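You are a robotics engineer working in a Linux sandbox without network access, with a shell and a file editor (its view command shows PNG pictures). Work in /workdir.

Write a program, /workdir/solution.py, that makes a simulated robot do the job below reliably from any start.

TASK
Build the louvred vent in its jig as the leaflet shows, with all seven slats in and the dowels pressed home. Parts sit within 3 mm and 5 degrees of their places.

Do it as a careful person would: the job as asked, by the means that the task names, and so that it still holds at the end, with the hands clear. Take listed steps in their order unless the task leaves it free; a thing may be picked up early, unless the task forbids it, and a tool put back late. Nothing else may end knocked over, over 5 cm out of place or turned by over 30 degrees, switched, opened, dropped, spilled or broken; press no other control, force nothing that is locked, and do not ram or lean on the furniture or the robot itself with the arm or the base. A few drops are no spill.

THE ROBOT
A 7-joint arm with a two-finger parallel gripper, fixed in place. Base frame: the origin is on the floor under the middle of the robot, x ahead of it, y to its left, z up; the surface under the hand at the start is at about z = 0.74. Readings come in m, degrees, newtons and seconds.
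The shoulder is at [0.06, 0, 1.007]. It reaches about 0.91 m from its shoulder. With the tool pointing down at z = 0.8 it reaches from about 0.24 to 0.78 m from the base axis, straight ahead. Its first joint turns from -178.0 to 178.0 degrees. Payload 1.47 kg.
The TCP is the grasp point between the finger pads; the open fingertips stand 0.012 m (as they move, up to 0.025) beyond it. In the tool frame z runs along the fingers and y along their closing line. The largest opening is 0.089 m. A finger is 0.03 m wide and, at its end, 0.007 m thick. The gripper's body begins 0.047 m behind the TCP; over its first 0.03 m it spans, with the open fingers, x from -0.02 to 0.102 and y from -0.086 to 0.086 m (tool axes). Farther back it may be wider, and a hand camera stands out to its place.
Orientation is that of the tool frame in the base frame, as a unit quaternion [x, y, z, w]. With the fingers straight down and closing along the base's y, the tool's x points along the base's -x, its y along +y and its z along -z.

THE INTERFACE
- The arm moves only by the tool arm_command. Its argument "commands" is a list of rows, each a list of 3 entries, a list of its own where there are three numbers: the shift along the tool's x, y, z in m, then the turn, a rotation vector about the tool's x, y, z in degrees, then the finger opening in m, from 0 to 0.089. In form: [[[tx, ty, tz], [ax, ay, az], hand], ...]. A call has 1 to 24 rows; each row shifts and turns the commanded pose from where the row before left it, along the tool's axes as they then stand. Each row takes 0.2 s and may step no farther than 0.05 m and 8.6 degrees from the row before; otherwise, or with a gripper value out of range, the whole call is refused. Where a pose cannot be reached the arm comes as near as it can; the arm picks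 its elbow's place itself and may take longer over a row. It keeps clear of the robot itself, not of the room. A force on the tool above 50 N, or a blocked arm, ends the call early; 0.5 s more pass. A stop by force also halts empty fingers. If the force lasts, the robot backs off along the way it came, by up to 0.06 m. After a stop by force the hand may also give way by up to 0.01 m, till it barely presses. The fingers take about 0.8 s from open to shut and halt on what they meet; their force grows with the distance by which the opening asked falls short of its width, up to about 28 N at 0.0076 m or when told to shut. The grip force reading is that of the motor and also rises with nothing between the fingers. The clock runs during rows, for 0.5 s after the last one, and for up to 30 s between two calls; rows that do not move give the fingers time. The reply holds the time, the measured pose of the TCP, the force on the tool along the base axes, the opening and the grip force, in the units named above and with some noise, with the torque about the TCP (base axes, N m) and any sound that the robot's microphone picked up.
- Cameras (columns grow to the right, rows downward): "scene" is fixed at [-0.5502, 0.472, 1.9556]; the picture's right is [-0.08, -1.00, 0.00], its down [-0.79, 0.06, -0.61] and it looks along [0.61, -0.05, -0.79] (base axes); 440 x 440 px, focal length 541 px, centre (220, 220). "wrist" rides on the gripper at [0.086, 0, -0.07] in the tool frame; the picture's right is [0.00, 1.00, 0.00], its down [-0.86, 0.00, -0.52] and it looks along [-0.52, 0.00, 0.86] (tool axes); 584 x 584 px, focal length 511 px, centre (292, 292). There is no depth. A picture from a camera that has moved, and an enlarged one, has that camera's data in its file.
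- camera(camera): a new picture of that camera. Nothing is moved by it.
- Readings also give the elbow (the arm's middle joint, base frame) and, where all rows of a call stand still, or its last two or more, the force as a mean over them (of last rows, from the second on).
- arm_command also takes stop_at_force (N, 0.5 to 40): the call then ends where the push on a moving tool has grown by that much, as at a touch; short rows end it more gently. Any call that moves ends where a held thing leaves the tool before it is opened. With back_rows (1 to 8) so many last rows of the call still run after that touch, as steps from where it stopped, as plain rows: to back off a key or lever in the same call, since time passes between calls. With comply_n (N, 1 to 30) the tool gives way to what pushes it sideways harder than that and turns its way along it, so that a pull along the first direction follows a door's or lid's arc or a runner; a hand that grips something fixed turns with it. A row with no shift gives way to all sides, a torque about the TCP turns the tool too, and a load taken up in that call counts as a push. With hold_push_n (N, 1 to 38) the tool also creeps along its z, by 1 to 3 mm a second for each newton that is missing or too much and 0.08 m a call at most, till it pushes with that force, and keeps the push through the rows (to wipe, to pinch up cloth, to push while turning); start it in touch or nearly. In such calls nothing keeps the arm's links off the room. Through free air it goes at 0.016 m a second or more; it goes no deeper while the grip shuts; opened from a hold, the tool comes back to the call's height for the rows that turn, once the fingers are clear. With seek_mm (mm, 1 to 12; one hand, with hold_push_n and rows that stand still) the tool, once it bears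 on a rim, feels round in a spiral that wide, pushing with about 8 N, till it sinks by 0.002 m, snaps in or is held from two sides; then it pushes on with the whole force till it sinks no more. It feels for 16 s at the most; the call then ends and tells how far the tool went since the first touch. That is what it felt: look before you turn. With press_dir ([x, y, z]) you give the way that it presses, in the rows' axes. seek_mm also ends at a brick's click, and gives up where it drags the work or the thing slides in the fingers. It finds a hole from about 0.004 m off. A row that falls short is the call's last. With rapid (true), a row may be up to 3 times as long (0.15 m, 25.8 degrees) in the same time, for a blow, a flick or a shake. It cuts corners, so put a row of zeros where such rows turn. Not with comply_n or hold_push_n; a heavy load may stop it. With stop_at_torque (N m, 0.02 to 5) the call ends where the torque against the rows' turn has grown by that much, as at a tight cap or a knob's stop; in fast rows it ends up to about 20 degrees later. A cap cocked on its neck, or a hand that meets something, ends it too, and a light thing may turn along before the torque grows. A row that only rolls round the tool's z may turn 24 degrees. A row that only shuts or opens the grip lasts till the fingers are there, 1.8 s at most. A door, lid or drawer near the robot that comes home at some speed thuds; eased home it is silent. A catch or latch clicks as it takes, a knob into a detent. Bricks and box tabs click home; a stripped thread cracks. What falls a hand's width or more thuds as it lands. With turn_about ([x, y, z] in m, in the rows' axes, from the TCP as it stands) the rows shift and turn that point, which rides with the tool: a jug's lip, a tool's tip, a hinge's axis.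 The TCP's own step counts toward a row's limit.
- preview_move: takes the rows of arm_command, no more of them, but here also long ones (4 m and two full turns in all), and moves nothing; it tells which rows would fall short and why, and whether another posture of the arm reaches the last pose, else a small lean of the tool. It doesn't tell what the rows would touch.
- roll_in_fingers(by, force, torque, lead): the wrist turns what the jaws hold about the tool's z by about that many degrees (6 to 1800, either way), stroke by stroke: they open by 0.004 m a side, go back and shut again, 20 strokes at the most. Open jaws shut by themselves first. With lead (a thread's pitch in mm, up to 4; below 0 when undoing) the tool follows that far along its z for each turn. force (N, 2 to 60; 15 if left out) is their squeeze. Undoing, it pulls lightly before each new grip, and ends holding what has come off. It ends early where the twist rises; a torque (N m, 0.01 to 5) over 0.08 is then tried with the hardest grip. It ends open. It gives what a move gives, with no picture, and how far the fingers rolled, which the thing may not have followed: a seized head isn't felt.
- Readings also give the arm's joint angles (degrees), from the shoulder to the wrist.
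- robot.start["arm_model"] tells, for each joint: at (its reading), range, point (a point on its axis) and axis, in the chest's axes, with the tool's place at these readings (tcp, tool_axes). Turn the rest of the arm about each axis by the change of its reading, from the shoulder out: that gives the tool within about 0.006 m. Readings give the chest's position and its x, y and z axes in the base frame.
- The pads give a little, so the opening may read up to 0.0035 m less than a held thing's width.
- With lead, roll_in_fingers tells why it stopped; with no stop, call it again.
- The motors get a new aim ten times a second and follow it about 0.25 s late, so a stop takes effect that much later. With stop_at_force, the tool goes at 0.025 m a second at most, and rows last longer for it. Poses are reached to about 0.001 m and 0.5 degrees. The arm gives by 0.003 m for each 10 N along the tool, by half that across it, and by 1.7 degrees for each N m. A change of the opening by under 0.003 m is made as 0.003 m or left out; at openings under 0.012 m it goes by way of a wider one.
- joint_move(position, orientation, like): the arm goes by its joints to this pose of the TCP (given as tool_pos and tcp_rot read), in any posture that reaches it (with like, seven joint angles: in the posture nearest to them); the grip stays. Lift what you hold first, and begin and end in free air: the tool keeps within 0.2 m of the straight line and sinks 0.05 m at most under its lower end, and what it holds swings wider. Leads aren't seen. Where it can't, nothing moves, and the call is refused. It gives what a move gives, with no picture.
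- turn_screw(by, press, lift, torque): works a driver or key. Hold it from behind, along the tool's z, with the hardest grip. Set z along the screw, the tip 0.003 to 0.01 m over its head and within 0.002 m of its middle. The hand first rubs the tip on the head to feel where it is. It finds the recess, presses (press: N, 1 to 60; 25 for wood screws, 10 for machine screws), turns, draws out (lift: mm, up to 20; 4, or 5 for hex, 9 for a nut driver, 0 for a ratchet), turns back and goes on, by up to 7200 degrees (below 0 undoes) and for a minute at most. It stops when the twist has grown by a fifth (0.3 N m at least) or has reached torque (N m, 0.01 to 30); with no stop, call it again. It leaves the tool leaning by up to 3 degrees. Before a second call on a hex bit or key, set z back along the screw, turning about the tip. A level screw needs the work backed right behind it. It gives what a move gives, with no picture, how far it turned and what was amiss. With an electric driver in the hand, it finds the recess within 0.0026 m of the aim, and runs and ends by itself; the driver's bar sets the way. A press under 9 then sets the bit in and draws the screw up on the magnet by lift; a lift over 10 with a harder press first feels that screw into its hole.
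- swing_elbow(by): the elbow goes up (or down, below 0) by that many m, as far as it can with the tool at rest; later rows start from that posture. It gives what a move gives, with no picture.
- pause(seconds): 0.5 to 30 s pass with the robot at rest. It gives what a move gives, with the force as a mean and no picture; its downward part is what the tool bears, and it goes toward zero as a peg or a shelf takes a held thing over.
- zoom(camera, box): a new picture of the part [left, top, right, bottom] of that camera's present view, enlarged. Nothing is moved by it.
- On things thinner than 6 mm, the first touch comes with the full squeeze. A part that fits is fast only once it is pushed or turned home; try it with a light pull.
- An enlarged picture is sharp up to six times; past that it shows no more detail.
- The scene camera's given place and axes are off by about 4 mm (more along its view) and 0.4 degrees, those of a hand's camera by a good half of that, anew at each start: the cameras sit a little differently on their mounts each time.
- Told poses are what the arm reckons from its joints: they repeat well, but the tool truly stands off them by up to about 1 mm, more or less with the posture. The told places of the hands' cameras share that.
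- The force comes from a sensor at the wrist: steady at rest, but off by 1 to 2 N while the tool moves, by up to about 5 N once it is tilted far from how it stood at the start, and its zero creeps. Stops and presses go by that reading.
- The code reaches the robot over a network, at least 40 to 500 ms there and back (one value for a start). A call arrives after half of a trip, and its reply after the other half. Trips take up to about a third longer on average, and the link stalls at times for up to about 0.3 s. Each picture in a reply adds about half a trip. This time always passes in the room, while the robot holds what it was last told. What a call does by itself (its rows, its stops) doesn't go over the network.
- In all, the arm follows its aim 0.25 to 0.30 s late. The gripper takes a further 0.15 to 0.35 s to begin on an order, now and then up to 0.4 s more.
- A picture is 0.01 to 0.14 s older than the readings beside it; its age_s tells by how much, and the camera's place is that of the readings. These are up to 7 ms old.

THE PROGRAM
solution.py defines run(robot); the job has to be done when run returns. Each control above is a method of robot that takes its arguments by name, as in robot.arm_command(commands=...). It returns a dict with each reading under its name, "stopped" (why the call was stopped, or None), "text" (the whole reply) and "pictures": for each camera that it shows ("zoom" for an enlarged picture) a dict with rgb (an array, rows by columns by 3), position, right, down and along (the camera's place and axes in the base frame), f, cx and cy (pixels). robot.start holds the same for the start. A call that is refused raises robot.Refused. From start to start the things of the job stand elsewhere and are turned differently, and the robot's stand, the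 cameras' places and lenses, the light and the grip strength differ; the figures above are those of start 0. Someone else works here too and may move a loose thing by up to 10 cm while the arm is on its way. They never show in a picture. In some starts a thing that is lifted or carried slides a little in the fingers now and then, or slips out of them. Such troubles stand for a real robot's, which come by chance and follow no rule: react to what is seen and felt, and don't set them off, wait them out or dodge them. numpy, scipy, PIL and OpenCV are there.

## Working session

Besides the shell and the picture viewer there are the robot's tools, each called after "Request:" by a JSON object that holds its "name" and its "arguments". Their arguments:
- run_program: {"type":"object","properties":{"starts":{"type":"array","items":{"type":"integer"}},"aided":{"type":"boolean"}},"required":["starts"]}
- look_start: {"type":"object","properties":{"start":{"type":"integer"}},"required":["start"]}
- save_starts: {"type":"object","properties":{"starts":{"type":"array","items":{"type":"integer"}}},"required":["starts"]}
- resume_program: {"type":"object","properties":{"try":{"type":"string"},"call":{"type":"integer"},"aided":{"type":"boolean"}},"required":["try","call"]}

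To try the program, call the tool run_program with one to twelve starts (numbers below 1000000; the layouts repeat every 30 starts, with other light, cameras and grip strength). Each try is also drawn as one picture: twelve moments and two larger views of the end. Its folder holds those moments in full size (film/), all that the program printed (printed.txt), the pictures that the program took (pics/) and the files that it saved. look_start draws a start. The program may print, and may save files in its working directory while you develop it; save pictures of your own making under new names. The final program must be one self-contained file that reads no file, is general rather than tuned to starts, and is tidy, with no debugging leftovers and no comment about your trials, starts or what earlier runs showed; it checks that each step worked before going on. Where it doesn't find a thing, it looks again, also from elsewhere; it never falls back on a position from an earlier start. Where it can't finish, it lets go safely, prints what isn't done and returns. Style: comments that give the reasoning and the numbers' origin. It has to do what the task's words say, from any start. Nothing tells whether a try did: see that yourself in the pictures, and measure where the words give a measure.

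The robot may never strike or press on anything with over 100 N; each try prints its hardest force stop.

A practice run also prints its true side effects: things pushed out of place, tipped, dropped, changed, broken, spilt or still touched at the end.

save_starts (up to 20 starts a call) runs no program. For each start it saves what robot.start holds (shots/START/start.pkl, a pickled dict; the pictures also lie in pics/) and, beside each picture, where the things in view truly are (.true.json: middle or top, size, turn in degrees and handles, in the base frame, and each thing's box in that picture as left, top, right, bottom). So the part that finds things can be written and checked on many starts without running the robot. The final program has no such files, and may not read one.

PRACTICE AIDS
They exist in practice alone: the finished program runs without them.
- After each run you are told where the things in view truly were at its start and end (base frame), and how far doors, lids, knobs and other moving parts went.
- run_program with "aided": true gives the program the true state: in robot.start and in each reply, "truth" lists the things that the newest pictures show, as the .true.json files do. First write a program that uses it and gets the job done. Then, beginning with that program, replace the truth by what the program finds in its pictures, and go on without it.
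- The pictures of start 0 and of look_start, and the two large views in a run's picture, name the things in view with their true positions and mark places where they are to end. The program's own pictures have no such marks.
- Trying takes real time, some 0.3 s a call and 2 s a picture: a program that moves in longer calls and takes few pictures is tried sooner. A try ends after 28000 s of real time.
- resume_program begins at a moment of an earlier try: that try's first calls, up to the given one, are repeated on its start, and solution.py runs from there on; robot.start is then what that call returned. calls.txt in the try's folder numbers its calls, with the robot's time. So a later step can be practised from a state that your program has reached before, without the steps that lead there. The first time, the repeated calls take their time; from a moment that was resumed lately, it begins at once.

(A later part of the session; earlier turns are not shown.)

Request:
{"name": "run_program", "arguments": {"starts": [75,90,91,92,93,94,95,96,97,98,99,101]}}

```text
start 75: the program ran to its end; ended at 1209 s after 584 calls; force stops 0; side effects: none; picture: runs/036_start75/film.png
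truly, at the start (base frame, m): jamb middle [0.479, 0.43, 0.763], turned 8.0 degrees; end rail middle [0.403, -0.203, 0.763], turned -179.0 degrees; cover strip middle [0.5, 0.585, 0.747], turned 1.0 degrees; jamb middle [0.476, 0.529, 0.763], turned 177.0 degrees; end rail middle [0.392, 0.019, 0.763], turned 18.0 degrees; cover strip middle [0.558, 0.695, 0.747], turned 174.0 degrees; slat middle [0.647, 0.067, 0.773], turned -81.0 degrees; slat middle [0.617, 0.06, 0.773], turned -81.0 degrees; slat middle [0.586, 0.059, 0.773], turned -81.0 degrees; slat middle [0.556, 0.052, 0.773], turned -81.0 degrees; slat middle [0.525, 0.045, 0.773], turned -81.0 degrees; slat middle [0.494, 0.044, 0.773], turned -81.0 degrees; slat middle [0.464, 0.037, 0.773], turned -81.0 degrees; dowel middle [0.332, 0.128, 0.745], turned -136.0 degrees; dowel middle [0.737, 0.003, 0.745], turned 136.0 degrees; dowel middle [0.741, -0.101, 0.745], turned 107.0 degrees
truly, at the end (base frame, m): jamb middle [0.5, 0.342, 0.775], turned -180.0 degrees; end rail middle [0.631, 0.26, 0.775], turned 180.0 degrees; cover strip middle [0.5, 0.345, 0.805], turned 0.0 degrees; jamb middle [0.501, 0.177, 0.775], turned 180.0 degrees; end rail middle [0.369, 0.26, 0.775], turned 0.0 degrees; cover strip middle [0.501, 0.174, 0.805], turned 180.0 degrees; slat middle [0.593, 0.259, 0.777], turned 90.0 degrees; slat middle [0.562, 0.26, 0.777], turned 90.0 degrees; slat middle [0.531, 0.26, 0.777], turned 90.0 degrees; slat middle [0.5, 0.26, 0.777], turned 90.0 degrees; slat middle [0.469, 0.26, 0.777], turned 90.0 degrees; slat middle [0.438, 0.259, 0.777], turned 90.0 degrees; slat middle [0.407, 0.26, 0.777], turned 90.0 degrees; dowel middle [0.395, 0.345, 0.797], turned 174.0 degrees;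 dowel middle [0.605, 0.345, 0.797], turned -150.0 degrees; dowel middle [0.396, 0.174, 0.797], turned -6.0 degrees
END call 584 t 1208.9 real 1576

start 90: the program ran to its end; ended at 1497 s after 714 calls; force stops 0; side effects: none; picture: runs/036_start90/film.png
truly, at the start (base frame, m): jamb middle [0.227, 0.441, 0.763], turned -137.0 degrees; end rail middle [0.417, 0.106, 0.763], turned 55.0 degrees; cover strip middle [0.097, 0.594, 0.747], turned -137.0 degrees; jamb middle [0.265, 0.621, 0.763], turned 56.0 degrees; end rail middle [0.543, -0.032, 0.763], turned 167.0 degrees; cover strip middle [0.113, 0.751, 0.747], turned 45.0 degrees; slat middle [0.626, 0.286, 0.773], turned -45.0 degrees; slat middle [0.605, 0.263, 0.773], turned -45.0 degrees; slat middle [0.58, 0.244, 0.773], turned -45.0 degrees; slat middle [0.56, 0.221, 0.773], turned -45.0 degrees; slat middle [0.539, 0.197, 0.773], turned -45.0 degrees; slat middle [0.515, 0.178, 0.773], turned -45.0 degrees; slat middle [0.494, 0.155, 0.773], turned -45.0 degrees; dowel middle [0.696, 0.191, 0.745], turned -138.0 degrees; dowel middle [0.744, 0.023, 0.745], turned 51.0 degrees; dowel middle [0.515, 0.334, 0.745], turned -101.0 degrees
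truly, at the end (base frame, m): jamb middle [0.288, 0.419, 0.775], turned -135.0 degrees; end rail middle [0.254, 0.268, 0.775], turned 45.0 degrees; cover strip middle [0.286, 0.422, 0.805], turned -135.0 degrees; jamb middle [0.405, 0.303, 0.775], turned -135.0 degrees; end rail middle [0.439, 0.453, 0.775], turned -135.0 degrees; cover strip middle [0.407, 0.301, 0.805], turned -135.0 degrees; slat middle [0.412, 0.426, 0.777], turned 135.0 degrees; slat middle [0.39, 0.405, 0.777], turned 135.0 degrees; slat middle [0.369, 0.382, 0.777], turned 135.0 degrees; slat middle [0.347, 0.361, 0.777], turned 135.0 degrees; slat middle [0.325, 0.339, 0.777], turned 135.0 degrees; slat middle [0.303, 0.317, 0.777], turned 135.0 degrees; slat middle [0.281, 0.295, 0.777], turned 135.0 degrees; dowel middle [0.333, 0.226, 0.797], turned -135.0 degrees; dowel middle [0.212, 0.347, 0.797], turned 40.0 degrees; dowel middle [0.36, 0.496, 0.797], turned -145.0 degrees
Trouble: the slat 2 has slid too far in the fingers.; Trouble: the slat 7 has slid too far in the fingers.; END call 714 t 1496.0 real 2082

start 91: the program ran to its end; ended at 2468 s after 1222 calls; force stops 0; side effects: none; picture: runs/036_start91/film.png
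truly, at the start (base frame, m): jamb middle [0.18, 0.566, 0.763], turned -137.0 degrees; end rail middle [0.36, 0.195, 0.763], turned -120.0 degrees; cover strip middle [0.15, 0.747, 0.747], turned 51.0 degrees; jamb middle [0.128, 0.605, 0.763], turned -131.0 degrees; end rail middle [0.414, 0.216, 0.763], turned 46.0 degrees; cover strip middle [-0.053, 0.763, 0.747], turned -169.0 degrees; slat middle [0.598, 0.36, 0.773], turned -55.0 degrees; slat middle [0.574, 0.341, 0.773], turned -55.0 degrees; slat middle [0.546, 0.326, 0.773], turned -55.0 degrees; slat middle [0.522, 0.307, 0.773], turned -55.0 degrees; slat middle [0.497, 0.287, 0.773], turned -55.0 degrees; slat middle [0.47, 0.273, 0.773], turned -55.0 degrees; slat middle [0.446, 0.253, 0.773], turned -55.0 degrees; dowel middle [0.651, 0.157, 0.745], turned -13.0 degrees; dowel middle [0.503, 0.134, 0.745], turned -84.0 degrees; dowel middle [0.446, 0.412, 0.745], turned -2.0 degrees
truly, at the end (base frame, m): jamb middle [0.253, 0.525, 0.775], turned -135.0 degrees; end rail middle [0.404, 0.559, 0.775], turned -135.0 degrees; cover strip middle [0.15, 0.747, 0.747], turned 51.0 degrees; jamb middle [0.369, 0.409, 0.775], turned -135.0 degrees; end rail middle [0.219, 0.374, 0.775], turned 45.0 degrees; cover strip middle [-0.053, 0.763, 0.747], turned -169.0 degrees; slat middle [0.377, 0.532, 0.777], turned 135.0 degrees; slat middle [0.355, 0.51, 0.777], turned 135.0 degrees; slat middle [0.333, 0.489, 0.777], turned 135.0 degrees; slat middle [0.311, 0.466, 0.777], turned 135.0 degrees; slat middle [0.29, 0.444, 0.777], turned 135.0 degrees; slat middle [0.268, 0.422, 0.777], turned 135.0 degrees; slat middle [0.245, 0.401, 0.777], turned 135.0 degrees; dowel middle [0.35, 0.251, 0.745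], turned -165.0 degrees; dowel middle [0.176, 0.453, 0.797], turned 48.0 degrees; dowel middle [0.325, 0.601, 0.797], turned 74.0 degrees
Trouble: the part slipped out of the fingers.; Trouble: the part slipped out of the fingers.; Trouble: the dowel is not where it was.; Trouble: the part slipped out of the fingers.; Trouble: no grip takes the near right dowel to its place.; Trouble: no grip takes the near right dowel to its place.; Trouble: no grip takes the near right dowel to its place.; Trouble: no grip takes the near right dowel to its place.; Trouble: the dowel is not where it was.; Trouble: the part slipped out of the fingers.; Trouble: no grip takes the near right dowel to its place.; Not done near right dowel; END call

start 92: the program ran to its end; ended at 1246 s after 668 calls; force stops 0; side effects: none; picture: runs/036_start92/film.png
truly, at the start (base frame, m): jamb middle [0.411, 0.221, 0.763], turned 172.0 degrees; end rail middle [0.283, -0.209, 0.763], turned -172.0 degrees; cover strip middle [0.41, 0.365, 0.747], turned 9.0 degrees; jamb middle [0.486, 0.516, 0.763], turned -175.0 degrees; end rail middle [0.339, -0.163, 0.763], turned 7.0 degrees; cover strip middle [0.44, 0.447, 0.747], turned 2.0 degrees; slat middle [0.585, -0.178, 0.773], turned -87.0 degrees; slat middle [0.554, -0.181, 0.773], turned -87.0 degrees; slat middle [0.523, -0.179, 0.773], turned -87.0 degrees; slat middle [0.492, -0.182, 0.773], turned -87.0 degrees; slat middle [0.461, -0.186, 0.773], turned -87.0 degrees; slat middle [0.43, -0.183, 0.773], turned -87.0 degrees; slat middle [0.399, -0.187, 0.773], turned -87.0 degrees
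truly, at the end (base frame, m): jamb middle [0.45, 0.142, 0.775], turned -180.0 degrees; end rail middle [0.319, 0.059, 0.775], turned -180.0 degrees; cover strip middle [0.451, 0.145, 0.805], turned 0.0 degrees; jamb middle [0.45, -0.023, 0.775], turned -180.0 degrees; end rail middle [0.581, 0.059, 0.775], turned 0.0 degrees; cover strip middle [0.451, -0.026, 0.805], turned 0.0 degrees; slat middle [0.543, 0.059, 0.777], turned 90.0 degrees; slat middle [0.512, 0.059, 0.777], turned 90.0 degrees; slat middle [0.481, 0.059, 0.777], turned 90.0 degrees; slat middle [0.45, 0.059, 0.777], turned 90.0 degrees; slat middle [0.419, 0.06, 0.777], turned 90.0 degrees; slat middle [0.388, 0.06, 0.777], turned 90.0 degrees; slat middle [0.357, 0.06, 0.777], turned 90.0 degrees; dowel middle [0.346, -0.026, 0.797], turned -169.0 degrees; dowel middle [0.556, -0.026, 0.797], turned 171.0 degrees; dowel middle [0.556, 0.146, 0.797], turned -171.0 degrees
Trouble: the fingers met something beside the cover strip.; END call 668 t 1245.7 real 1717

start 93: the program ran to its end; ended at 1418 s after 749 calls; force stops 0; side effects: none; picture: runs/036_start93/film.png
truly, at the start (base frame, m): jamb middle [0.239, 0.486, 0.763], turned 38.0 degrees; end rail middle [0.405, 0.096, 0.763], turned -4.0 degrees; cover strip middle [0.176, 0.629, 0.747], turned 43.0 degrees; jamb middle [0.203, 0.553, 0.763], turned -131.0 degrees; end rail middle [0.54, 0.001, 0.763], turned 29.0 degrees; cover strip middle [0.029, 0.729, 0.747], turned 178.0 degrees; slat middle [0.632, 0.269, 0.773], turned -51.0 degrees; slat middle [0.609, 0.248, 0.773], turned -51.0 degrees; slat middle [0.583, 0.231, 0.773], turned -51.0 degrees; slat middle [0.56, 0.21, 0.773], turned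 -51.0 degrees; slat middle [0.537, 0.189, 0.773], turned -51.0 degrees; slat middle [0.511, 0.172, 0.773], turned -51.0 degrees; slat middle [0.488, 0.151, 0.773], turned -51.0 degrees; dowel middle [0.421, 0.248, 0.745], turned 157.0 degrees; dowel middle [0.662, 0.022, 0.745], turned -172.0 degrees; dowel block middle [0.643, 0.099, 0.75], turned -45.0 degrees
truly, at the end (base frame, m): jamb middle [0.289, 0.419, 0.775], turned -135.0 degrees; end rail middle [0.254, 0.268, 0.775], turned 45.0 degrees; cover strip middle [0.286, 0.422, 0.805], turned 45.0 degrees; jamb middle [0.405, 0.303, 0.775], turned -135.0 degrees; end rail middle [0.439, 0.453, 0.775], turned 45.0 degrees; cover strip middle [0.407, 0.3, 0.805], turned 45.0 degrees; slat middle [0.413, 0.426, 0.777], turned 135.0 degrees; slat middle [0.391, 0.404, 0.777], turned 135.0 degrees; slat middle [0.369, 0.382, 0.777], turned 135.0 degrees; slat middle [0.347, 0.36, 0.777], turned 135.0 degrees; slat middle [0.325, 0.338, 0.777], turned 135.0 degrees; slat middle [0.303, 0.317, 0.777], turned 135.0 degrees; slat middle [0.281, 0.295, 0.777], turned 135.0 degrees; dowel middle [0.482, 0.374, 0.797], turned 38.0 degrees; dowel middle [0.333, 0.226, 0.797], turned -139.0 degrees; dowel middle [0.36, 0.496, 0.797], turned -128.0 degrees
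Trouble: the part slipped out of the fingers.; Trouble: the part slipped out of the fingers.; Trouble: the part slipped out of the fingers.; Trouble: the part slipped out of the fingers.; END call 749 t 1418.0 real 1875

start 94: the program ran to its end; ended at 1218 s after 643 calls; force stops 0; side effects: none; picture: runs/036_start94/film.png
truly, at the start (base frame, m): jamb middle [0.217, 0.429, 0.763], turned -138.0 degrees; end rail middle [0.413, 0.074, 0.763], turned 44.0 degrees; cover strip middle [0.099, 0.558, 0.747], turned 46.0 degrees; jamb middle [0.214, 0.517, 0.763], turned -128.0 degrees; end rail middle [0.503, 0.043, 0.763], turned 43.0 degrees; cover strip middle [0.189, 0.741, 0.747], turned 47.0 degrees; slat middle [0.608, 0.277, 0.773], turned -37.0 degrees; slat middle [0.591, 0.251, 0.773], turned -37.0 degrees; slat middle [0.569, 0.229, 0.773], turned -37.0 degrees; slat middle [0.552, 0.203, 0.773], turned -37.0 degrees; slat middle [0.535, 0.177, 0.773], turned -37.0 degrees; slat middle [0.513, 0.155, 0.773], turned -37.0 degrees; slat middle [0.496, 0.129, 0.773], turned -37.0 degrees; dowel middle [0.698, 0.405, 0.745], turned -32.0 degrees; dowel middle [0.698, 0.324, 0.745], turned 92.0 degrees; dowel middle [0.395, 0.155, 0.745], turned 80.0 degrees
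truly, at the end (base frame, m): jamb middle [0.288, 0.419, 0.775], turned -135.0 degrees; end rail middle [0.254, 0.268, 0.775], turned 45.0 degrees; cover strip middle [0.286, 0.422, 0.805], turned 45.0 degrees; jamb middle [0.405, 0.303, 0.775], turned -135.0 degrees; end rail middle [0.439, 0.453, 0.775], turned 45.0 degrees; cover strip middle [0.407, 0.301, 0.805], turned -135.0 degrees; slat middle [0.413, 0.426, 0.777], turned 135.0 degrees; slat middle [0.391, 0.404, 0.777], turned 135.0 degrees; slat middle [0.369, 0.382, 0.777], turned 135.0 degrees; slat middle [0.346, 0.361, 0.777], turned 135.0 degrees; slat middle [0.324, 0.339, 0.777], turned 135.0 degrees; slat middle [0.303, 0.317, 0.777], turned 135.0 degrees; slat middle [0.281, 0.295, 0.777], turned 135.0 degrees; dowel middle [0.482, 0.374, 0.797], turned 53.0 degrees; dowel middle [0.333, 0.226, 0.797], turned 45.0 degrees; dowel middle [0.36, 0.496, 0.797], turned 47.0 degrees
Trouble: the part slipped out of the fingers.; Trouble: the slat 6 has slid too far in the fingers.; END call 643 t 1218.1 real 1624

start 95: the program ran to its end; ended at 1171 s after 616 calls; force stops 0; side effects: none; picture: runs/036_start95/film.png
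truly, at the start (base frame, m): jamb middle [0.112, 0.541, 0.763], turned -131.0 degrees; end rail middle [0.38, 0.104, 0.763], turned -142.0 degrees; cover strip middle [0.03, 0.631, 0.747], turned 45.0 degrees; jamb middle [0.069, 0.59, 0.763], turned -137.0 degrees; end rail middle [0.421, 0.166, 0.763], turned 52.0 degrees; cover strip middle [-0.012, 0.705, 0.747], turned 55.0 degrees; slat middle [0.607, 0.358, 0.773], turned -65.0 degrees; slat middle [0.579, 0.343, 0.773], turned -65.0 degrees; slat middle [0.55, 0.333, 0.773], turned -65.0 degrees; slat middle [0.523, 0.318, 0.773], turned -65.0 degrees; slat middle [0.496, 0.303, 0.773], turned -65.0 degrees; slat middle [0.466, 0.293, 0.773], turned -65.0 degrees; slat middle [0.439, 0.278, 0.773], turned -65.0 degrees; dowel middle [0.529, 0.036, 0.745], turned 99.0 degrees; dowel middle [0.62, 0.122, 0.745], turned -63.0 degrees; dowel middle [0.352, 0.25, 0.745], turned -19.0 degrees
truly, at the end (base frame, m): jamb middle [0.218, 0.49, 0.775], turned -135.0 degrees; end rail middle [0.184, 0.339, 0.775], turned -135.0 degrees; cover strip middle [0.216, 0.492, 0.805], turned 45.0 degrees; jamb middle [0.334, 0.373, 0.775], turned -135.0 degrees; end rail middle [0.369, 0.524, 0.775], turned 45.0 degrees; cover strip middle [0.337, 0.37, 0.805], turned 45.0 degrees; slat middle [0.342, 0.497, 0.777], turned 135.0 degrees; slat middle [0.32, 0.476, 0.777], turned 135.0 degrees; slat middle [0.298, 0.453, 0.777], turned 135.0 degrees; slat middle [0.276, 0.431, 0.777], turned 135.0 degrees; slat middle [0.254, 0.409, 0.777], turned 135.0 degrees; slat middle [0.232, 0.387, 0.777], turned 135.0 degrees; slat middle [0.211, 0.365, 0.777], turned 135.0 degrees; dowel middle [0.263, 0.297, 0.797], turned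 49.0 degrees; dowel middle [0.411, 0.445, 0.797], turned 74.0 degrees; dowel middle [0.29, 0.567, 0.797], turned 53.0 degrees
Trouble: the part slipped out of the fingers.; END call 616 t 1170.6 real 1577

start 96: the program ran to its end; ended at 1612 s after 796 calls; force stops 0; side effects: none; picture: runs/036_start96/film.png
truly, at the start (base frame, m): jamb middle [0.18, 0.504, 0.763], turned 43.0 degrees; end rail middle [0.322, 0.127, 0.763], turned 43.0 degrees; cover strip middle [0.081, 0.626, 0.747], turned 46.0 degrees; jamb middle [0.173, 0.616, 0.763], turned -144.0 degrees; end rail middle [0.594, -0.031, 0.763], turned 129.0 degrees; cover strip middle [0.006, 0.665, 0.747], turned -133.0 degrees; slat middle [0.601, 0.332, 0.773], turned -52.0 degrees; slat middle [0.578, 0.311, 0.773], turned -52.0 degrees; slat middle [0.551, 0.295, 0.773], turned -52.0 degrees; slat middle [0.528, 0.274, 0.773], turned -52.0 degrees; slat middle [0.504, 0.253, 0.773], turned -52.0 degrees; slat middle [0.478, 0.237, 0.773], turned -52.0 degrees; slat middle [0.454, 0.217, 0.773], turned -52.0 degrees; dowel middle [0.522, 0.129, 0.745], turned -5.0 degrees; dowel middle [0.718, 0.211, 0.745], turned -132.0 degrees; dowel middle [0.364, 0.219, 0.745], turned 100.0 degrees
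truly, at the end (base frame, m): jamb middle [0.253, 0.454, 0.775], turned -135.0 degrees; end rail middle [0.219, 0.303, 0.775], turned 45.0 degrees; cover strip middle [0.251, 0.457, 0.805], turned 45.0 degrees; jamb middle [0.369, 0.338, 0.775], turned -135.0 degrees; end rail middle [0.404, 0.488, 0.775], turned -135.0 degrees; cover strip middle [0.372, 0.336, 0.805], turned -135.0 degrees; slat middle [0.377, 0.462, 0.777], turned 135.0 degrees; slat middle [0.355, 0.44, 0.777], turned 135.0 degrees; slat middle [0.333, 0.418, 0.777], turned 135.0 degrees; slat middle [0.312, 0.396, 0.777], turned 135.0 degrees; slat middle [0.29, 0.374, 0.777], turned 135.0 degrees; slat middle [0.267, 0.352, 0.777], turned 135.0 degrees; slat middle [0.245, 0.33, 0.777], turned 135.0 degrees; dowel middle [0.325, 0.531, 0.797], turned 41.0 degrees; dowel middle [0.298, 0.261, 0.797], turned -113.0 degrees; dowel middle [0.176, 0.383, 0.797], turned 52.0 degrees
Trouble: the slat 3 has slid too far in the fingers.; Trouble: the slat 4 has slid too far in the fingers.; Trouble: the part slipped out of the fingers.; END call 796 t 1611.3 real 2182

start 97: the program ran to its end; ended at 1550 s after 678 calls; force stops 0; side effects: none; picture: runs/036_start97/film.png
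truly, at the start (base frame, m): jamb middle [0.424, 0.172, 0.763], turned 179.0 degrees; end rail middle [0.3, -0.299, 0.763], turned -178.0 degrees; cover strip middle [0.402, 0.378, 0.747], turned 169.0 degrees; jamb middle [0.461, 0.271, 0.763], turned -4.0 degrees; end rail middle [0.365, -0.239, 0.763], turned 1.0 degrees; cover strip middle [0.549, 0.486, 0.747], turned -173.0 degrees; slat middle [0.598, -0.271, 0.773], turned -106.0 degrees; slat middle [0.567, -0.264, 0.773], turned -106.0 degrees; slat middle [0.539, -0.252, 0.773], turned -106.0 degrees; slat middle [0.508, -0.245, 0.773], turned -106.0 degrees; slat middle [0.478, -0.238, 0.773], turned -106.0 degrees; slat middle [0.449, -0.226, 0.773], turned -106.0 degrees; slat middle [0.419, -0.219, 0.773], turned -106.0 degrees; dowel middle [0.327, -0.132, 0.745], turned -27.0 degrees; dowel middle [0.345, -0.413, 0.745], turned 148.0 degrees; dowel middle [0.673, -0.184, 0.745], turned -158.0 degrees
truly, at the end (base frame, m): jamb middle [0.45, 0.092, 0.775], turned 180.0 degrees; end rail middle [0.319, 0.009, 0.775], turned 180.0 degrees; cover strip middle [0.45, 0.096, 0.805], turned 180.0 degrees; jamb middle [0.45, -0.073, 0.775], turned 180.0 degrees; end rail middle [0.581, 0.009, 0.775], turned 0.0 degrees; cover strip middle [0.451, -0.077, 0.805], turned 0.0 degrees; slat middle [0.543, 0.009, 0.777], turned 90.0 degrees; slat middle [0.512, 0.01, 0.777], turned 90.0 degrees; slat middle [0.481, 0.009, 0.777], turned 90.0 degrees; slat middle [0.45, 0.009, 0.777], turned 90.0 degrees; slat middle [0.419, 0.009, 0.777], turned 90.0 degrees; slat middle [0.388, 0.009, 0.777], turned 90.0 degrees; slat middle [0.357, 0.009, 0.777], turned 90.0 degrees; dowel middle [0.345, 0.096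, 0.797], turned -5.0 degrees; dowel middle [0.555, 0.095, 0.797], turned -172.0 degrees; dowel middle [0.346, -0.076, 0.797], turned -172.0 degrees
Trouble: the part slipped out of the fingers.; Trouble: the part slipped out of the fingers.; END call 678 t 1549.0 real 2006

start 98: the program ran to its end; ended at 1140 s after 567 calls; force stops 0; side effects: none; picture: runs/036_start98/film.png
truly, at the start (base frame, m): jamb middle [0.228, 0.526, 0.763], turned -133.0 degrees; end rail middle [0.616, 0.026, 0.763], turned 42.0 degrees; cover strip middle [0.133, 0.586, 0.747], turned 47.0 degrees; jamb middle [0.195, 0.563, 0.763], turned -135.0 degrees; end rail middle [0.491, 0.204, 0.763], turned 32.0 degrees; cover strip middle [0.105, 0.737, 0.747], turned -131.0 degrees; slat middle [0.718, 0.343, 0.773], turned -46.0 degrees; slat middle [0.697, 0.32, 0.773], turned -46.0 degrees; slat middle [0.672, 0.302, 0.773], turned -46.0 degrees; slat middle [0.651, 0.279, 0.773], turned -46.0 degrees; slat middle [0.63, 0.256, 0.773], turned -46.0 degrees; slat middle [0.605, 0.237, 0.773], turned -46.0 degrees; slat middle [0.584, 0.215, 0.773], turned -46.0 degrees; dowel middle [0.382, 0.168, 0.745], turned 6.0 degrees; dowel middle [0.475, 0.105, 0.745], turned 167.0 degrees; dowel middle [0.574, 0.379, 0.745], turned -3.0 degrees
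truly, at the end (base frame, m): jamb middle [0.324, 0.454, 0.775], turned -135.0 degrees; end rail middle [0.475, 0.488, 0.775], turned 45.0 degrees; cover strip middle [0.321, 0.457, 0.805], turned 45.0 degrees; jamb middle [0.44, 0.337, 0.775], turned -135.0 degrees; end rail middle [0.289, 0.303, 0.775], turned 45.0 degrees; cover strip middle [0.442, 0.335, 0.805], turned -135.0 degrees; slat middle [0.448, 0.461, 0.777], turned 135.0 degrees; slat middle [0.426, 0.439, 0.777], turned -45.0 degrees; slat middle [0.404, 0.417, 0.777], turned -45.0 degrees; slat middle [0.382, 0.395, 0.777], turned 135.0 degrees; slat middle [0.36, 0.374, 0.777], turned 135.0 degrees; slat middle [0.338, 0.352, 0.777], turned 135.0 degrees; slat middle [0.316, 0.33, 0.777], turned 135.0 degrees; dowel middle [0.247, 0.383, 0.797], turned 49.0 degrees; dowel middle [0.395, 0.531, 0.797], turned -128.0 degrees; dowel middle [0.368, 0.261, 0.797], turned -137.0 degrees
END call 567 t 1139.9 real 1562

start 99: the program ran to its end; ended at 1456 s after 628 calls; force stops 0; side effects: none; picture: runs/036_start99/film.png
truly, at the start (base frame, m): jamb middle [0.182, 0.61, 0.763], turned -137.0 degrees; end rail middle [0.559, 0.09, 0.763], turned 132.0 degrees; cover strip middle [0.041, 0.738, 0.747], turned 48.0 degrees; jamb middle [0.079, 0.678, 0.763], turned -141.0 degrees; end rail middle [0.33, 0.271, 0.763], turned 24.0 degrees; cover strip middle [-0.021, 0.77, 0.747], turned 43.0 degrees; slat middle [0.54, 0.424, 0.773], turned -54.0 degrees; slat middle [0.517, 0.404, 0.773], turned -54.0 degrees; slat middle [0.489, 0.389, 0.773], turned -54.0 degrees; slat middle [0.466, 0.369, 0.773], turned -54.0 degrees; slat middle [0.442, 0.349, 0.773],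 turned -54.0 degrees; slat middle [0.415, 0.334, 0.773], turned -54.0 degrees; slat middle [0.391, 0.314, 0.773], turned -54.0 degrees; dowel middle [0.235, 0.276, 0.745], turned -98.0 degrees; dowel middle [0.674, 0.445, 0.745], turned 135.0 degrees; slat block middle [0.466, 0.369, 0.752], turned -54.0 degrees
truly, at the end (base frame, m): jamb middle [0.218, 0.561, 0.775], turned -135.0 degrees; end rail middle [0.369, 0.595, 0.775], turned -135.0 degrees; cover strip middle [0.216, 0.563, 0.805], turned 45.0 degrees; jamb middle [0.334, 0.444, 0.775], turned -135.0 degrees; end rail middle [0.184, 0.409, 0.775], turned 45.0 degrees; cover strip middle [0.337, 0.442, 0.805], turned 45.0 degrees; slat middle [0.341, 0.568, 0.777], turned 135.0 degrees; slat middle [0.32, 0.546, 0.777], turned 135.0 degrees; slat middle [0.298, 0.524, 0.777], turned 135.0 degrees; slat middle [0.276, 0.502, 0.777], turned 135.0 degrees; slat middle [0.254, 0.48, 0.777], turned 135.0 degrees; slat middle [0.232, 0.458, 0.777], turned 135.0 degrees; slat middle [0.21, 0.436, 0.777], turned 135.0 degrees; dowel middle [0.141, 0.489, 0.797], turned -133.0 degrees; dowel middle [0.263, 0.368, 0.797], turned 53.0 degrees; dowel middle [0.411, 0.516, 0.797], turned 37.0 degrees
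Trouble: the part slipped out of the fingers.; END call 628 t 1454.8 real 1930

start 101: the program ran to its end; ended at 1203 s after 596 calls; force stops 0; side effects: none; picture: runs/036_start101/film.png
truly, at the start (base frame, m): jamb middle [0.481, 0.433, 0.763], turned 12.0 degrees; end rail middle [0.314, 0.176, 0.763], turned 173.0 degrees; cover strip middle [0.536, 0.619, 0.747], turned -1.0 degrees; jamb middle [0.491, 0.519, 0.763], turned -176.0 degrees; end rail middle [0.386, -0.098, 0.763], turned 178.0 degrees; cover strip middle [0.472, 0.689, 0.747], turned 179.0 degrees; slat middle [0.644, 0.021, 0.773], turned -101.0 degrees; slat middle [0.613, 0.025, 0.773], turned -101.0 degrees; slat middle [0.583, 0.035, 0.773], turned -101.0 degrees; slat middle [0.552, 0.039, 0.773], turned -101.0 degrees; slat middle [0.522, 0.043, 0.773], turned -101.0 degrees; slat middle [0.492, 0.053, 0.773], turned -101.0 degrees; slat middle [0.461, 0.057, 0.773], turned -101.0 degrees; dowel middle [0.739, -0.011, 0.745], turned -24.0 degrees; slat block middle [0.552, 0.039, 0.752], turned -101.0 degrees; leaflet middle [0.808, 0.278, 0.873], turned -92.0 degrees
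truly, at the end (base frame, m): jamb middle [0.5, 0.342, 0.775], turned 180.0 degrees; end rail middle [0.369, 0.26, 0.775], turned -180.0 degrees; cover strip middle [0.5, 0.346, 0.805], turned 0.0 degrees; jamb middle [0.5, 0.177, 0.775], turned 180.0 degrees; end rail middle [0.631, 0.26, 0.775], turned -180.0 degrees; cover strip middle [0.5, 0.174, 0.805], turned 180.0 degrees; slat middle [0.593, 0.259, 0.777], turned 90.0 degrees; slat middle [0.562, 0.26, 0.777], turned 90.0 degrees; slat middle [0.531, 0.26, 0.777], turned 90.0 degrees; slat middle [0.5, 0.26, 0.777], turned 90.0 degrees; slat middle [0.469, 0.26, 0.777], turned 90.0 degrees; slat middle [0.438, 0.261, 0.777], turned 90.0 degrees; slat middle [0.407, 0.26, 0.777], turned 90.0 degrees; dowel middle [0.395, 0.346, 0.797], turned -173.0 degrees; dowel middle [0.605, 0.346, 0.797], turned 0.0 degrees; dowel middle [0.395, 0.174, 0.797], turned 172.0 degrees
END call 596 t 1202.4 real 1641
```

```bash
cd /workdir; n=$(grep -n "STEP 11" runs/036_start91/log.txt | head -1 | cut -d: -f1); tail -n +$n runs/036_start91/log.txt | grep -v "^    at \|^    fit\|^    call\|^STOCK\|frame \[" | cut -c1-200 | head -150
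```

```text
STEP 11 near left dowel call 335 t 739.2 real 746
    close see_part pic 76 [-1.89  0.33  0.    0.    0.    0.42]
  picked dowel grip [-18.71   0.    22.31 159.66   0.    83.11] cost 0.5 w 0.01
    bear 3 left 12.8 felt [ 0.2 -0.4  2.3]
    bear 8 left 7.2 felt [-0.7 -1.5  4.9]
  entered True dowel [-0.58  0.07  6.58]
    bear 28 left -0.6 felt [-0.5 -0.6 29.2]
  pressed, left -0.6
  checked, left -0.0
STEP 12 far left dowel call 389 t 819.0 real 833
    close see_part pic 79 [-1.68  0.17  0.    0.    0.    0.43]
  picked dowel grip [-18.71   0.    22.31 159.66   0.    83.11] cost 0.5 w 0.01
    bear 3 left 12.9 felt [-0.2 -0.1  3.5]
    bear 8 left 9.2 felt [-0.4  0.6  8.7]
  entered True dowel [-1.21  0.18  8.51]
    bear 28 left -1.0 felt [ 0.4 -0.6 28.2]
  pressed, left -1.0
  checked, left -0.0
STEP 13 near right dowel call 454 t 913.9 real 983
    SWING 2 [ 45.  12. -28. 129.   8.  41.   5.] [ 17.  11.   0. 129.  -0.  41.  11.] [ 17.  10.   0. 129.  -0.  41.  11.]
    close see_part pic 82 [ 0.42  0.82  0.    0.    0.   -0.01]
  picked dowel grip [ -0.   -0.   20.6   0.  180.    0. ] cost 0.0 w 0.01
  set down [350.3 252.4 744.7 -75.1]
  stage axis 2 onward True 106
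    close see_part pic 83 [ 1.56 -0.31  0.    0.    0.    0.27]
  picked dowel grip [  20.98   -0.     21.19   -0.   -120.     -0.  ] cost 0.0 w 0.01
    TEXT 482 [17.7, 3.7, 5.5, 139.7, 53.0, 60.6, -45.2] .0, 1.0]] | stopped in row 20: the held thing left the tool; the commanded pose is now the measured one
Trouble: the part slipped out of the fingers.
  recover call 482 w 0.0 [338.1 274.8 854.   31.9] [ 18.   4.   6. 140.  53.  61. -45.]
TAKE stock pic 85 ['dowel']
STEP 13 near right dowel call 510 t 1013.2 real 1095
    close see_part pic 93 [-0.08  0.93  0.    0.    0.   -0.31]
  picked dowel grip [   0.     11.     20.23  127.28 -127.28   -0.  ] cost 1.1 w 0.032
  set down [350.3 251.9 744.7 104.9]
  stage axis 2 onward True 106
    close see_part pic 94 None
Trouble: the dowel is not where it was.
  recover call 530 w 0.0888 [350.2 252.  830.6 104.8] [ 34.  -3.   7. 145.   0.  38. -64.]
TAKE stock pic 96 ['dowel']
STEP 13 near right dowel call 549 t 1095.6 real 1191
    close see_part pic 103 [-0.4   0.62  0.    0.    0.    0.3 ]
  picked dowel grip [ -0.   -0.   20.6   0.  180.    0. ] cost 0.0 w 0.01
  set down [350.4 252.4 744.7 104.9]
  stage axis 2 onward True 106
    close see_part pic 104 [-0.17  0.55  0.    0.    0.    0.08]
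  picked dowel grip [   1.59   -0.     23.64   -0.   -165.     -0.  ] cost 0.5 w 0.01
  set down [350.5 252.  744.7 104.9]
  stage axis 2 onward True 106
    close see_part pic 105 [-0.35 -2.02  0.    0.    0.   -0.33]
  picked dowel grip [ -1.59   0.    23.64 178.46   0.    23.49] cost 0.5 w 0.01
    TEXT 597 [39.1, 4.9, -0.9, 149.7, 37.1, 23.2, -100.3] ]] | stopped in row 16: the held thing left the tool; the commanded pose is now the measured one
Trouble: the part slipped out of the fingers.
  recover call 597 w 0.0 [352.3 250.7 776.8 104.6] [  39.    5.   -1.  150.   37.   23. -100.]
TAKE stock pic 107 ['dowel']
STEP 13 near right dowel call 622 t 1237.5 real 1374
    close see_part pic 115 [-1.01  0.07  0.    0.    0.   -0.32]
  picked dowel grip [ -0.   -0.   20.6   0.  180.    0. ] cost 0.0 w 0.01
  set down [350.1 252.1 744.7 104.9]
  stage axis 2 onward True 106
    close see_part pic 116 [-0.64 -3.55  0.    0.    0.   -0.02]
  picked dowel grip [ -1.59  -0.    23.64   0.   165.     0.  ] cost 0.5 w 0.01
  set down [350.6 252.  744.7 104.9]
  stage axis 2 onward True 106
    close see_part pic 117 [ 0.32  0.17  0.    0.    0.   -0.01]
  picked dowel grip [ -0.     0.    20.23 127.28 127.28   0.  ] cost 0.8 w 0.032
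  set down [350.6 251.8 744.7 104.9]
  stage axis 2 onward True 106
    close see_part pic 118 [ 0.62 -0.36  0.    0.    0.   -0.36]
  picked dowel grip [   0.     -0.     20.23  127.28 -127.28   -0.  ] cost 0.8 w 0.032
  set down [350.7 252.3 744.7 104.9]
  stage axis 2 onward True 106
    close see_part pic 119 [-0.37  0.7   0.    0.    0.    0.13]
  picked dowel grip [   3.74   -0.     24.78   -0.   -150.     -0.  ] cost 1.0 w 0.01
  set down [350.7 252.5 744.7 104.9]
  stage axis 2 onward True 106
Trouble: no grip takes the near right dowel to its place.
  recover call 707 w 0.016 [348.9 255.4 804.6 -75.2] [ 48.  14.   5. 130. -28.  60. 148.]
TAKE stock pic 121 ['dowel']
STEP 13 near right dowel call 731 t 1456.0 real 1648
    close see_part pic 129 [-1.54  0.08  0.    0.    0.   -0.24]
  picked dowel grip [ -3.74  -0.    24.78   0.   150.     0.  ] cost 1.0 w 0.01
  set down [350.6 251.4 744.7 104.9]
  stage axis 2 onward True 106
    close see_part pic 130 [ 0.6   2.91  0.    0.    0.   -0.51]
  picked dowel grip [ -3.74   0.    24.78 173.87   0.    46.59] cost 1.0 w 0.01
  set down [350.3 251.8 744.7 104.9]
  stage axis 2 onward True 106
    close see_part pic 131 [ 0.56  1.7   0.    0.    0.   -0.05]
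  picked dowel grip [  9.    0.   20.6 180.    0.    0. ] cost 1.0 w 0.01
  set down [350.5 252.2 744.7 104.9]
  stage axis 2 onward True 106
    close see_part pic 132 [-0.47 -0.56  0.    0.    0.   -0.  ]
  picked dowel grip [  9.   -0.   20.6   0.  180.    0. ] cost 1.0 w 0.01
  set down [350.4 252.2 744.7 104.9]
  stage axis 2 onward True 106
    close see_part pic 133 [ 0.57 -0.19  0.    0.    0.    0.47]
  picked dowel grip [  1.59   0.    23.64 178.46  -0.   -23.49] cost 0.5 w 0.01
  set down [350.6 252.6 744.7 104.9]
  stage axis 2 onward True 106
Trouble: no grip takes the near right dowel to its place.
  recover call 816 w 0.016 [349.6 254.3 803.  104.9] [ 30.   7.  17. 139. -21.  45. -42.]
TAKE stock pic 135 ['dowel']
STEP 13 near right dowel call 839 t 1674.6 real 1904
    close see_part pic 143 [-0.66  0.47  0.    0.    0.   -0.13]
  picked dowel grip [ -9.    0.   20.6 180.    0.    0. ] cost 1.0 w 0.01
  set down [350.4 252.4 744.7 104.9]
  stage axis 2 onward True 106
    close see_part pic 144 [-0.31  0.3   0.    0.    0.   -0.16]
  picked dowel grip [ -9.   -0.   20.6   0.  180.    0. ] cost 1.0 w 0.01
  set down [350.3 252.  744.7 104.9]
  stage axis 2 onward True 106
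    close see_part pic 145 [-0.19  0.02  0.    0.    0.   -0.23]
  picked dowel grip [ -0.   -11.    20.23 127.28 127.28   0.  ] cost 1.1 w 0.032
  set down [350.7 251.8 744.7 104.9]
  stage axis 2 onward True 106
    close see_part pic 146 [ 0.38 -0.32  0.    0.    0.    0.22]
  picked dowel grip [   0.    -11.     20.23  127.28 -127.28   -0.  ] cost 1.1 w 0.032
  set down [350.1 252.1 744.7 104.9]
  stage axis 2 onward True 106
    close see_part pic 147 [0.28 0.98 0.   0.   0.   0.14]
  picked dowel grip [ -0.    11.    20.23 127.28 127.28   0.  ] cost 1.1 w 0.032
  set down [350.5 252.  744.7 104.9]
  stage axis 2 onward True 106
Trouble: no grip takes the near right dowel to its place.
  recover call 925 w 0.038 [ 339.4  249.   799.5 -165.1] [  34.    0.    8.  148.   -0.   31. -153.]
TAKE stock pic 149 ['dowel']
STEP 13 near right dowel call 947 t 1899.9 real 2177
    close see_part pic 156 [-0.59  0.74  0.    0.    0.   -0.16]
  picked dowel grip [   0.     11.     20.23  127.28 -127.28   -0.  ] cost 1.1 w 0.032
  set down [350.1 251.6 744.7 104.9]
  stage axis 2 onward True 106
    close see_part pic 157 [ 0.8  -0.58  0.    0.    0.   -0.46]
  picked dowel grip [ 20.    0.   20.6 180.    0.    0. ] cost 1.2 w 0.01
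  set down [350.1 251.9 744.7 104.9]
  stage axis 2 onward True 106
    close see_part pic 158 [-0.51  0.13  0.    0.    0.   -0.18]
  picked dowel grip [ 20.   -0.   20.6   0.  180.    0. ] cost 1.2 w 0.01
  set down [350.5 251.6 744.7 104.9]
  stage axis 2 onward True 106
    close see_part pic 159 [ 0.02 -0.3   0.    0.    0.   -0.44]
  picked dowel grip [-20.    0.   20.6 180.    0.    0. ] cost 1.2 w 0.01
  set down [350.6 252.  744.7 104.9]
  stage axis 2 onward True 106
    close see_part pic 160 [-0.26  0.43  0.    0.    0.   -0.01]
  picked dowel grip [-20.   -0.   20.6   0.  180.    0. ] cost 1.2 w 0.01
  set down [350.1 252.3 744.7 104.9]
  stage axis 2 onward True 106
Trouble: no grip takes the near right dowel to its place.
  recover call 1029 w 0.0156 [355.4 232.6 799.8 -75.2] [ 34.   1.   5. 148.  -0.  31. 114.]
TAKE stock pic 162 ['dowel']
```

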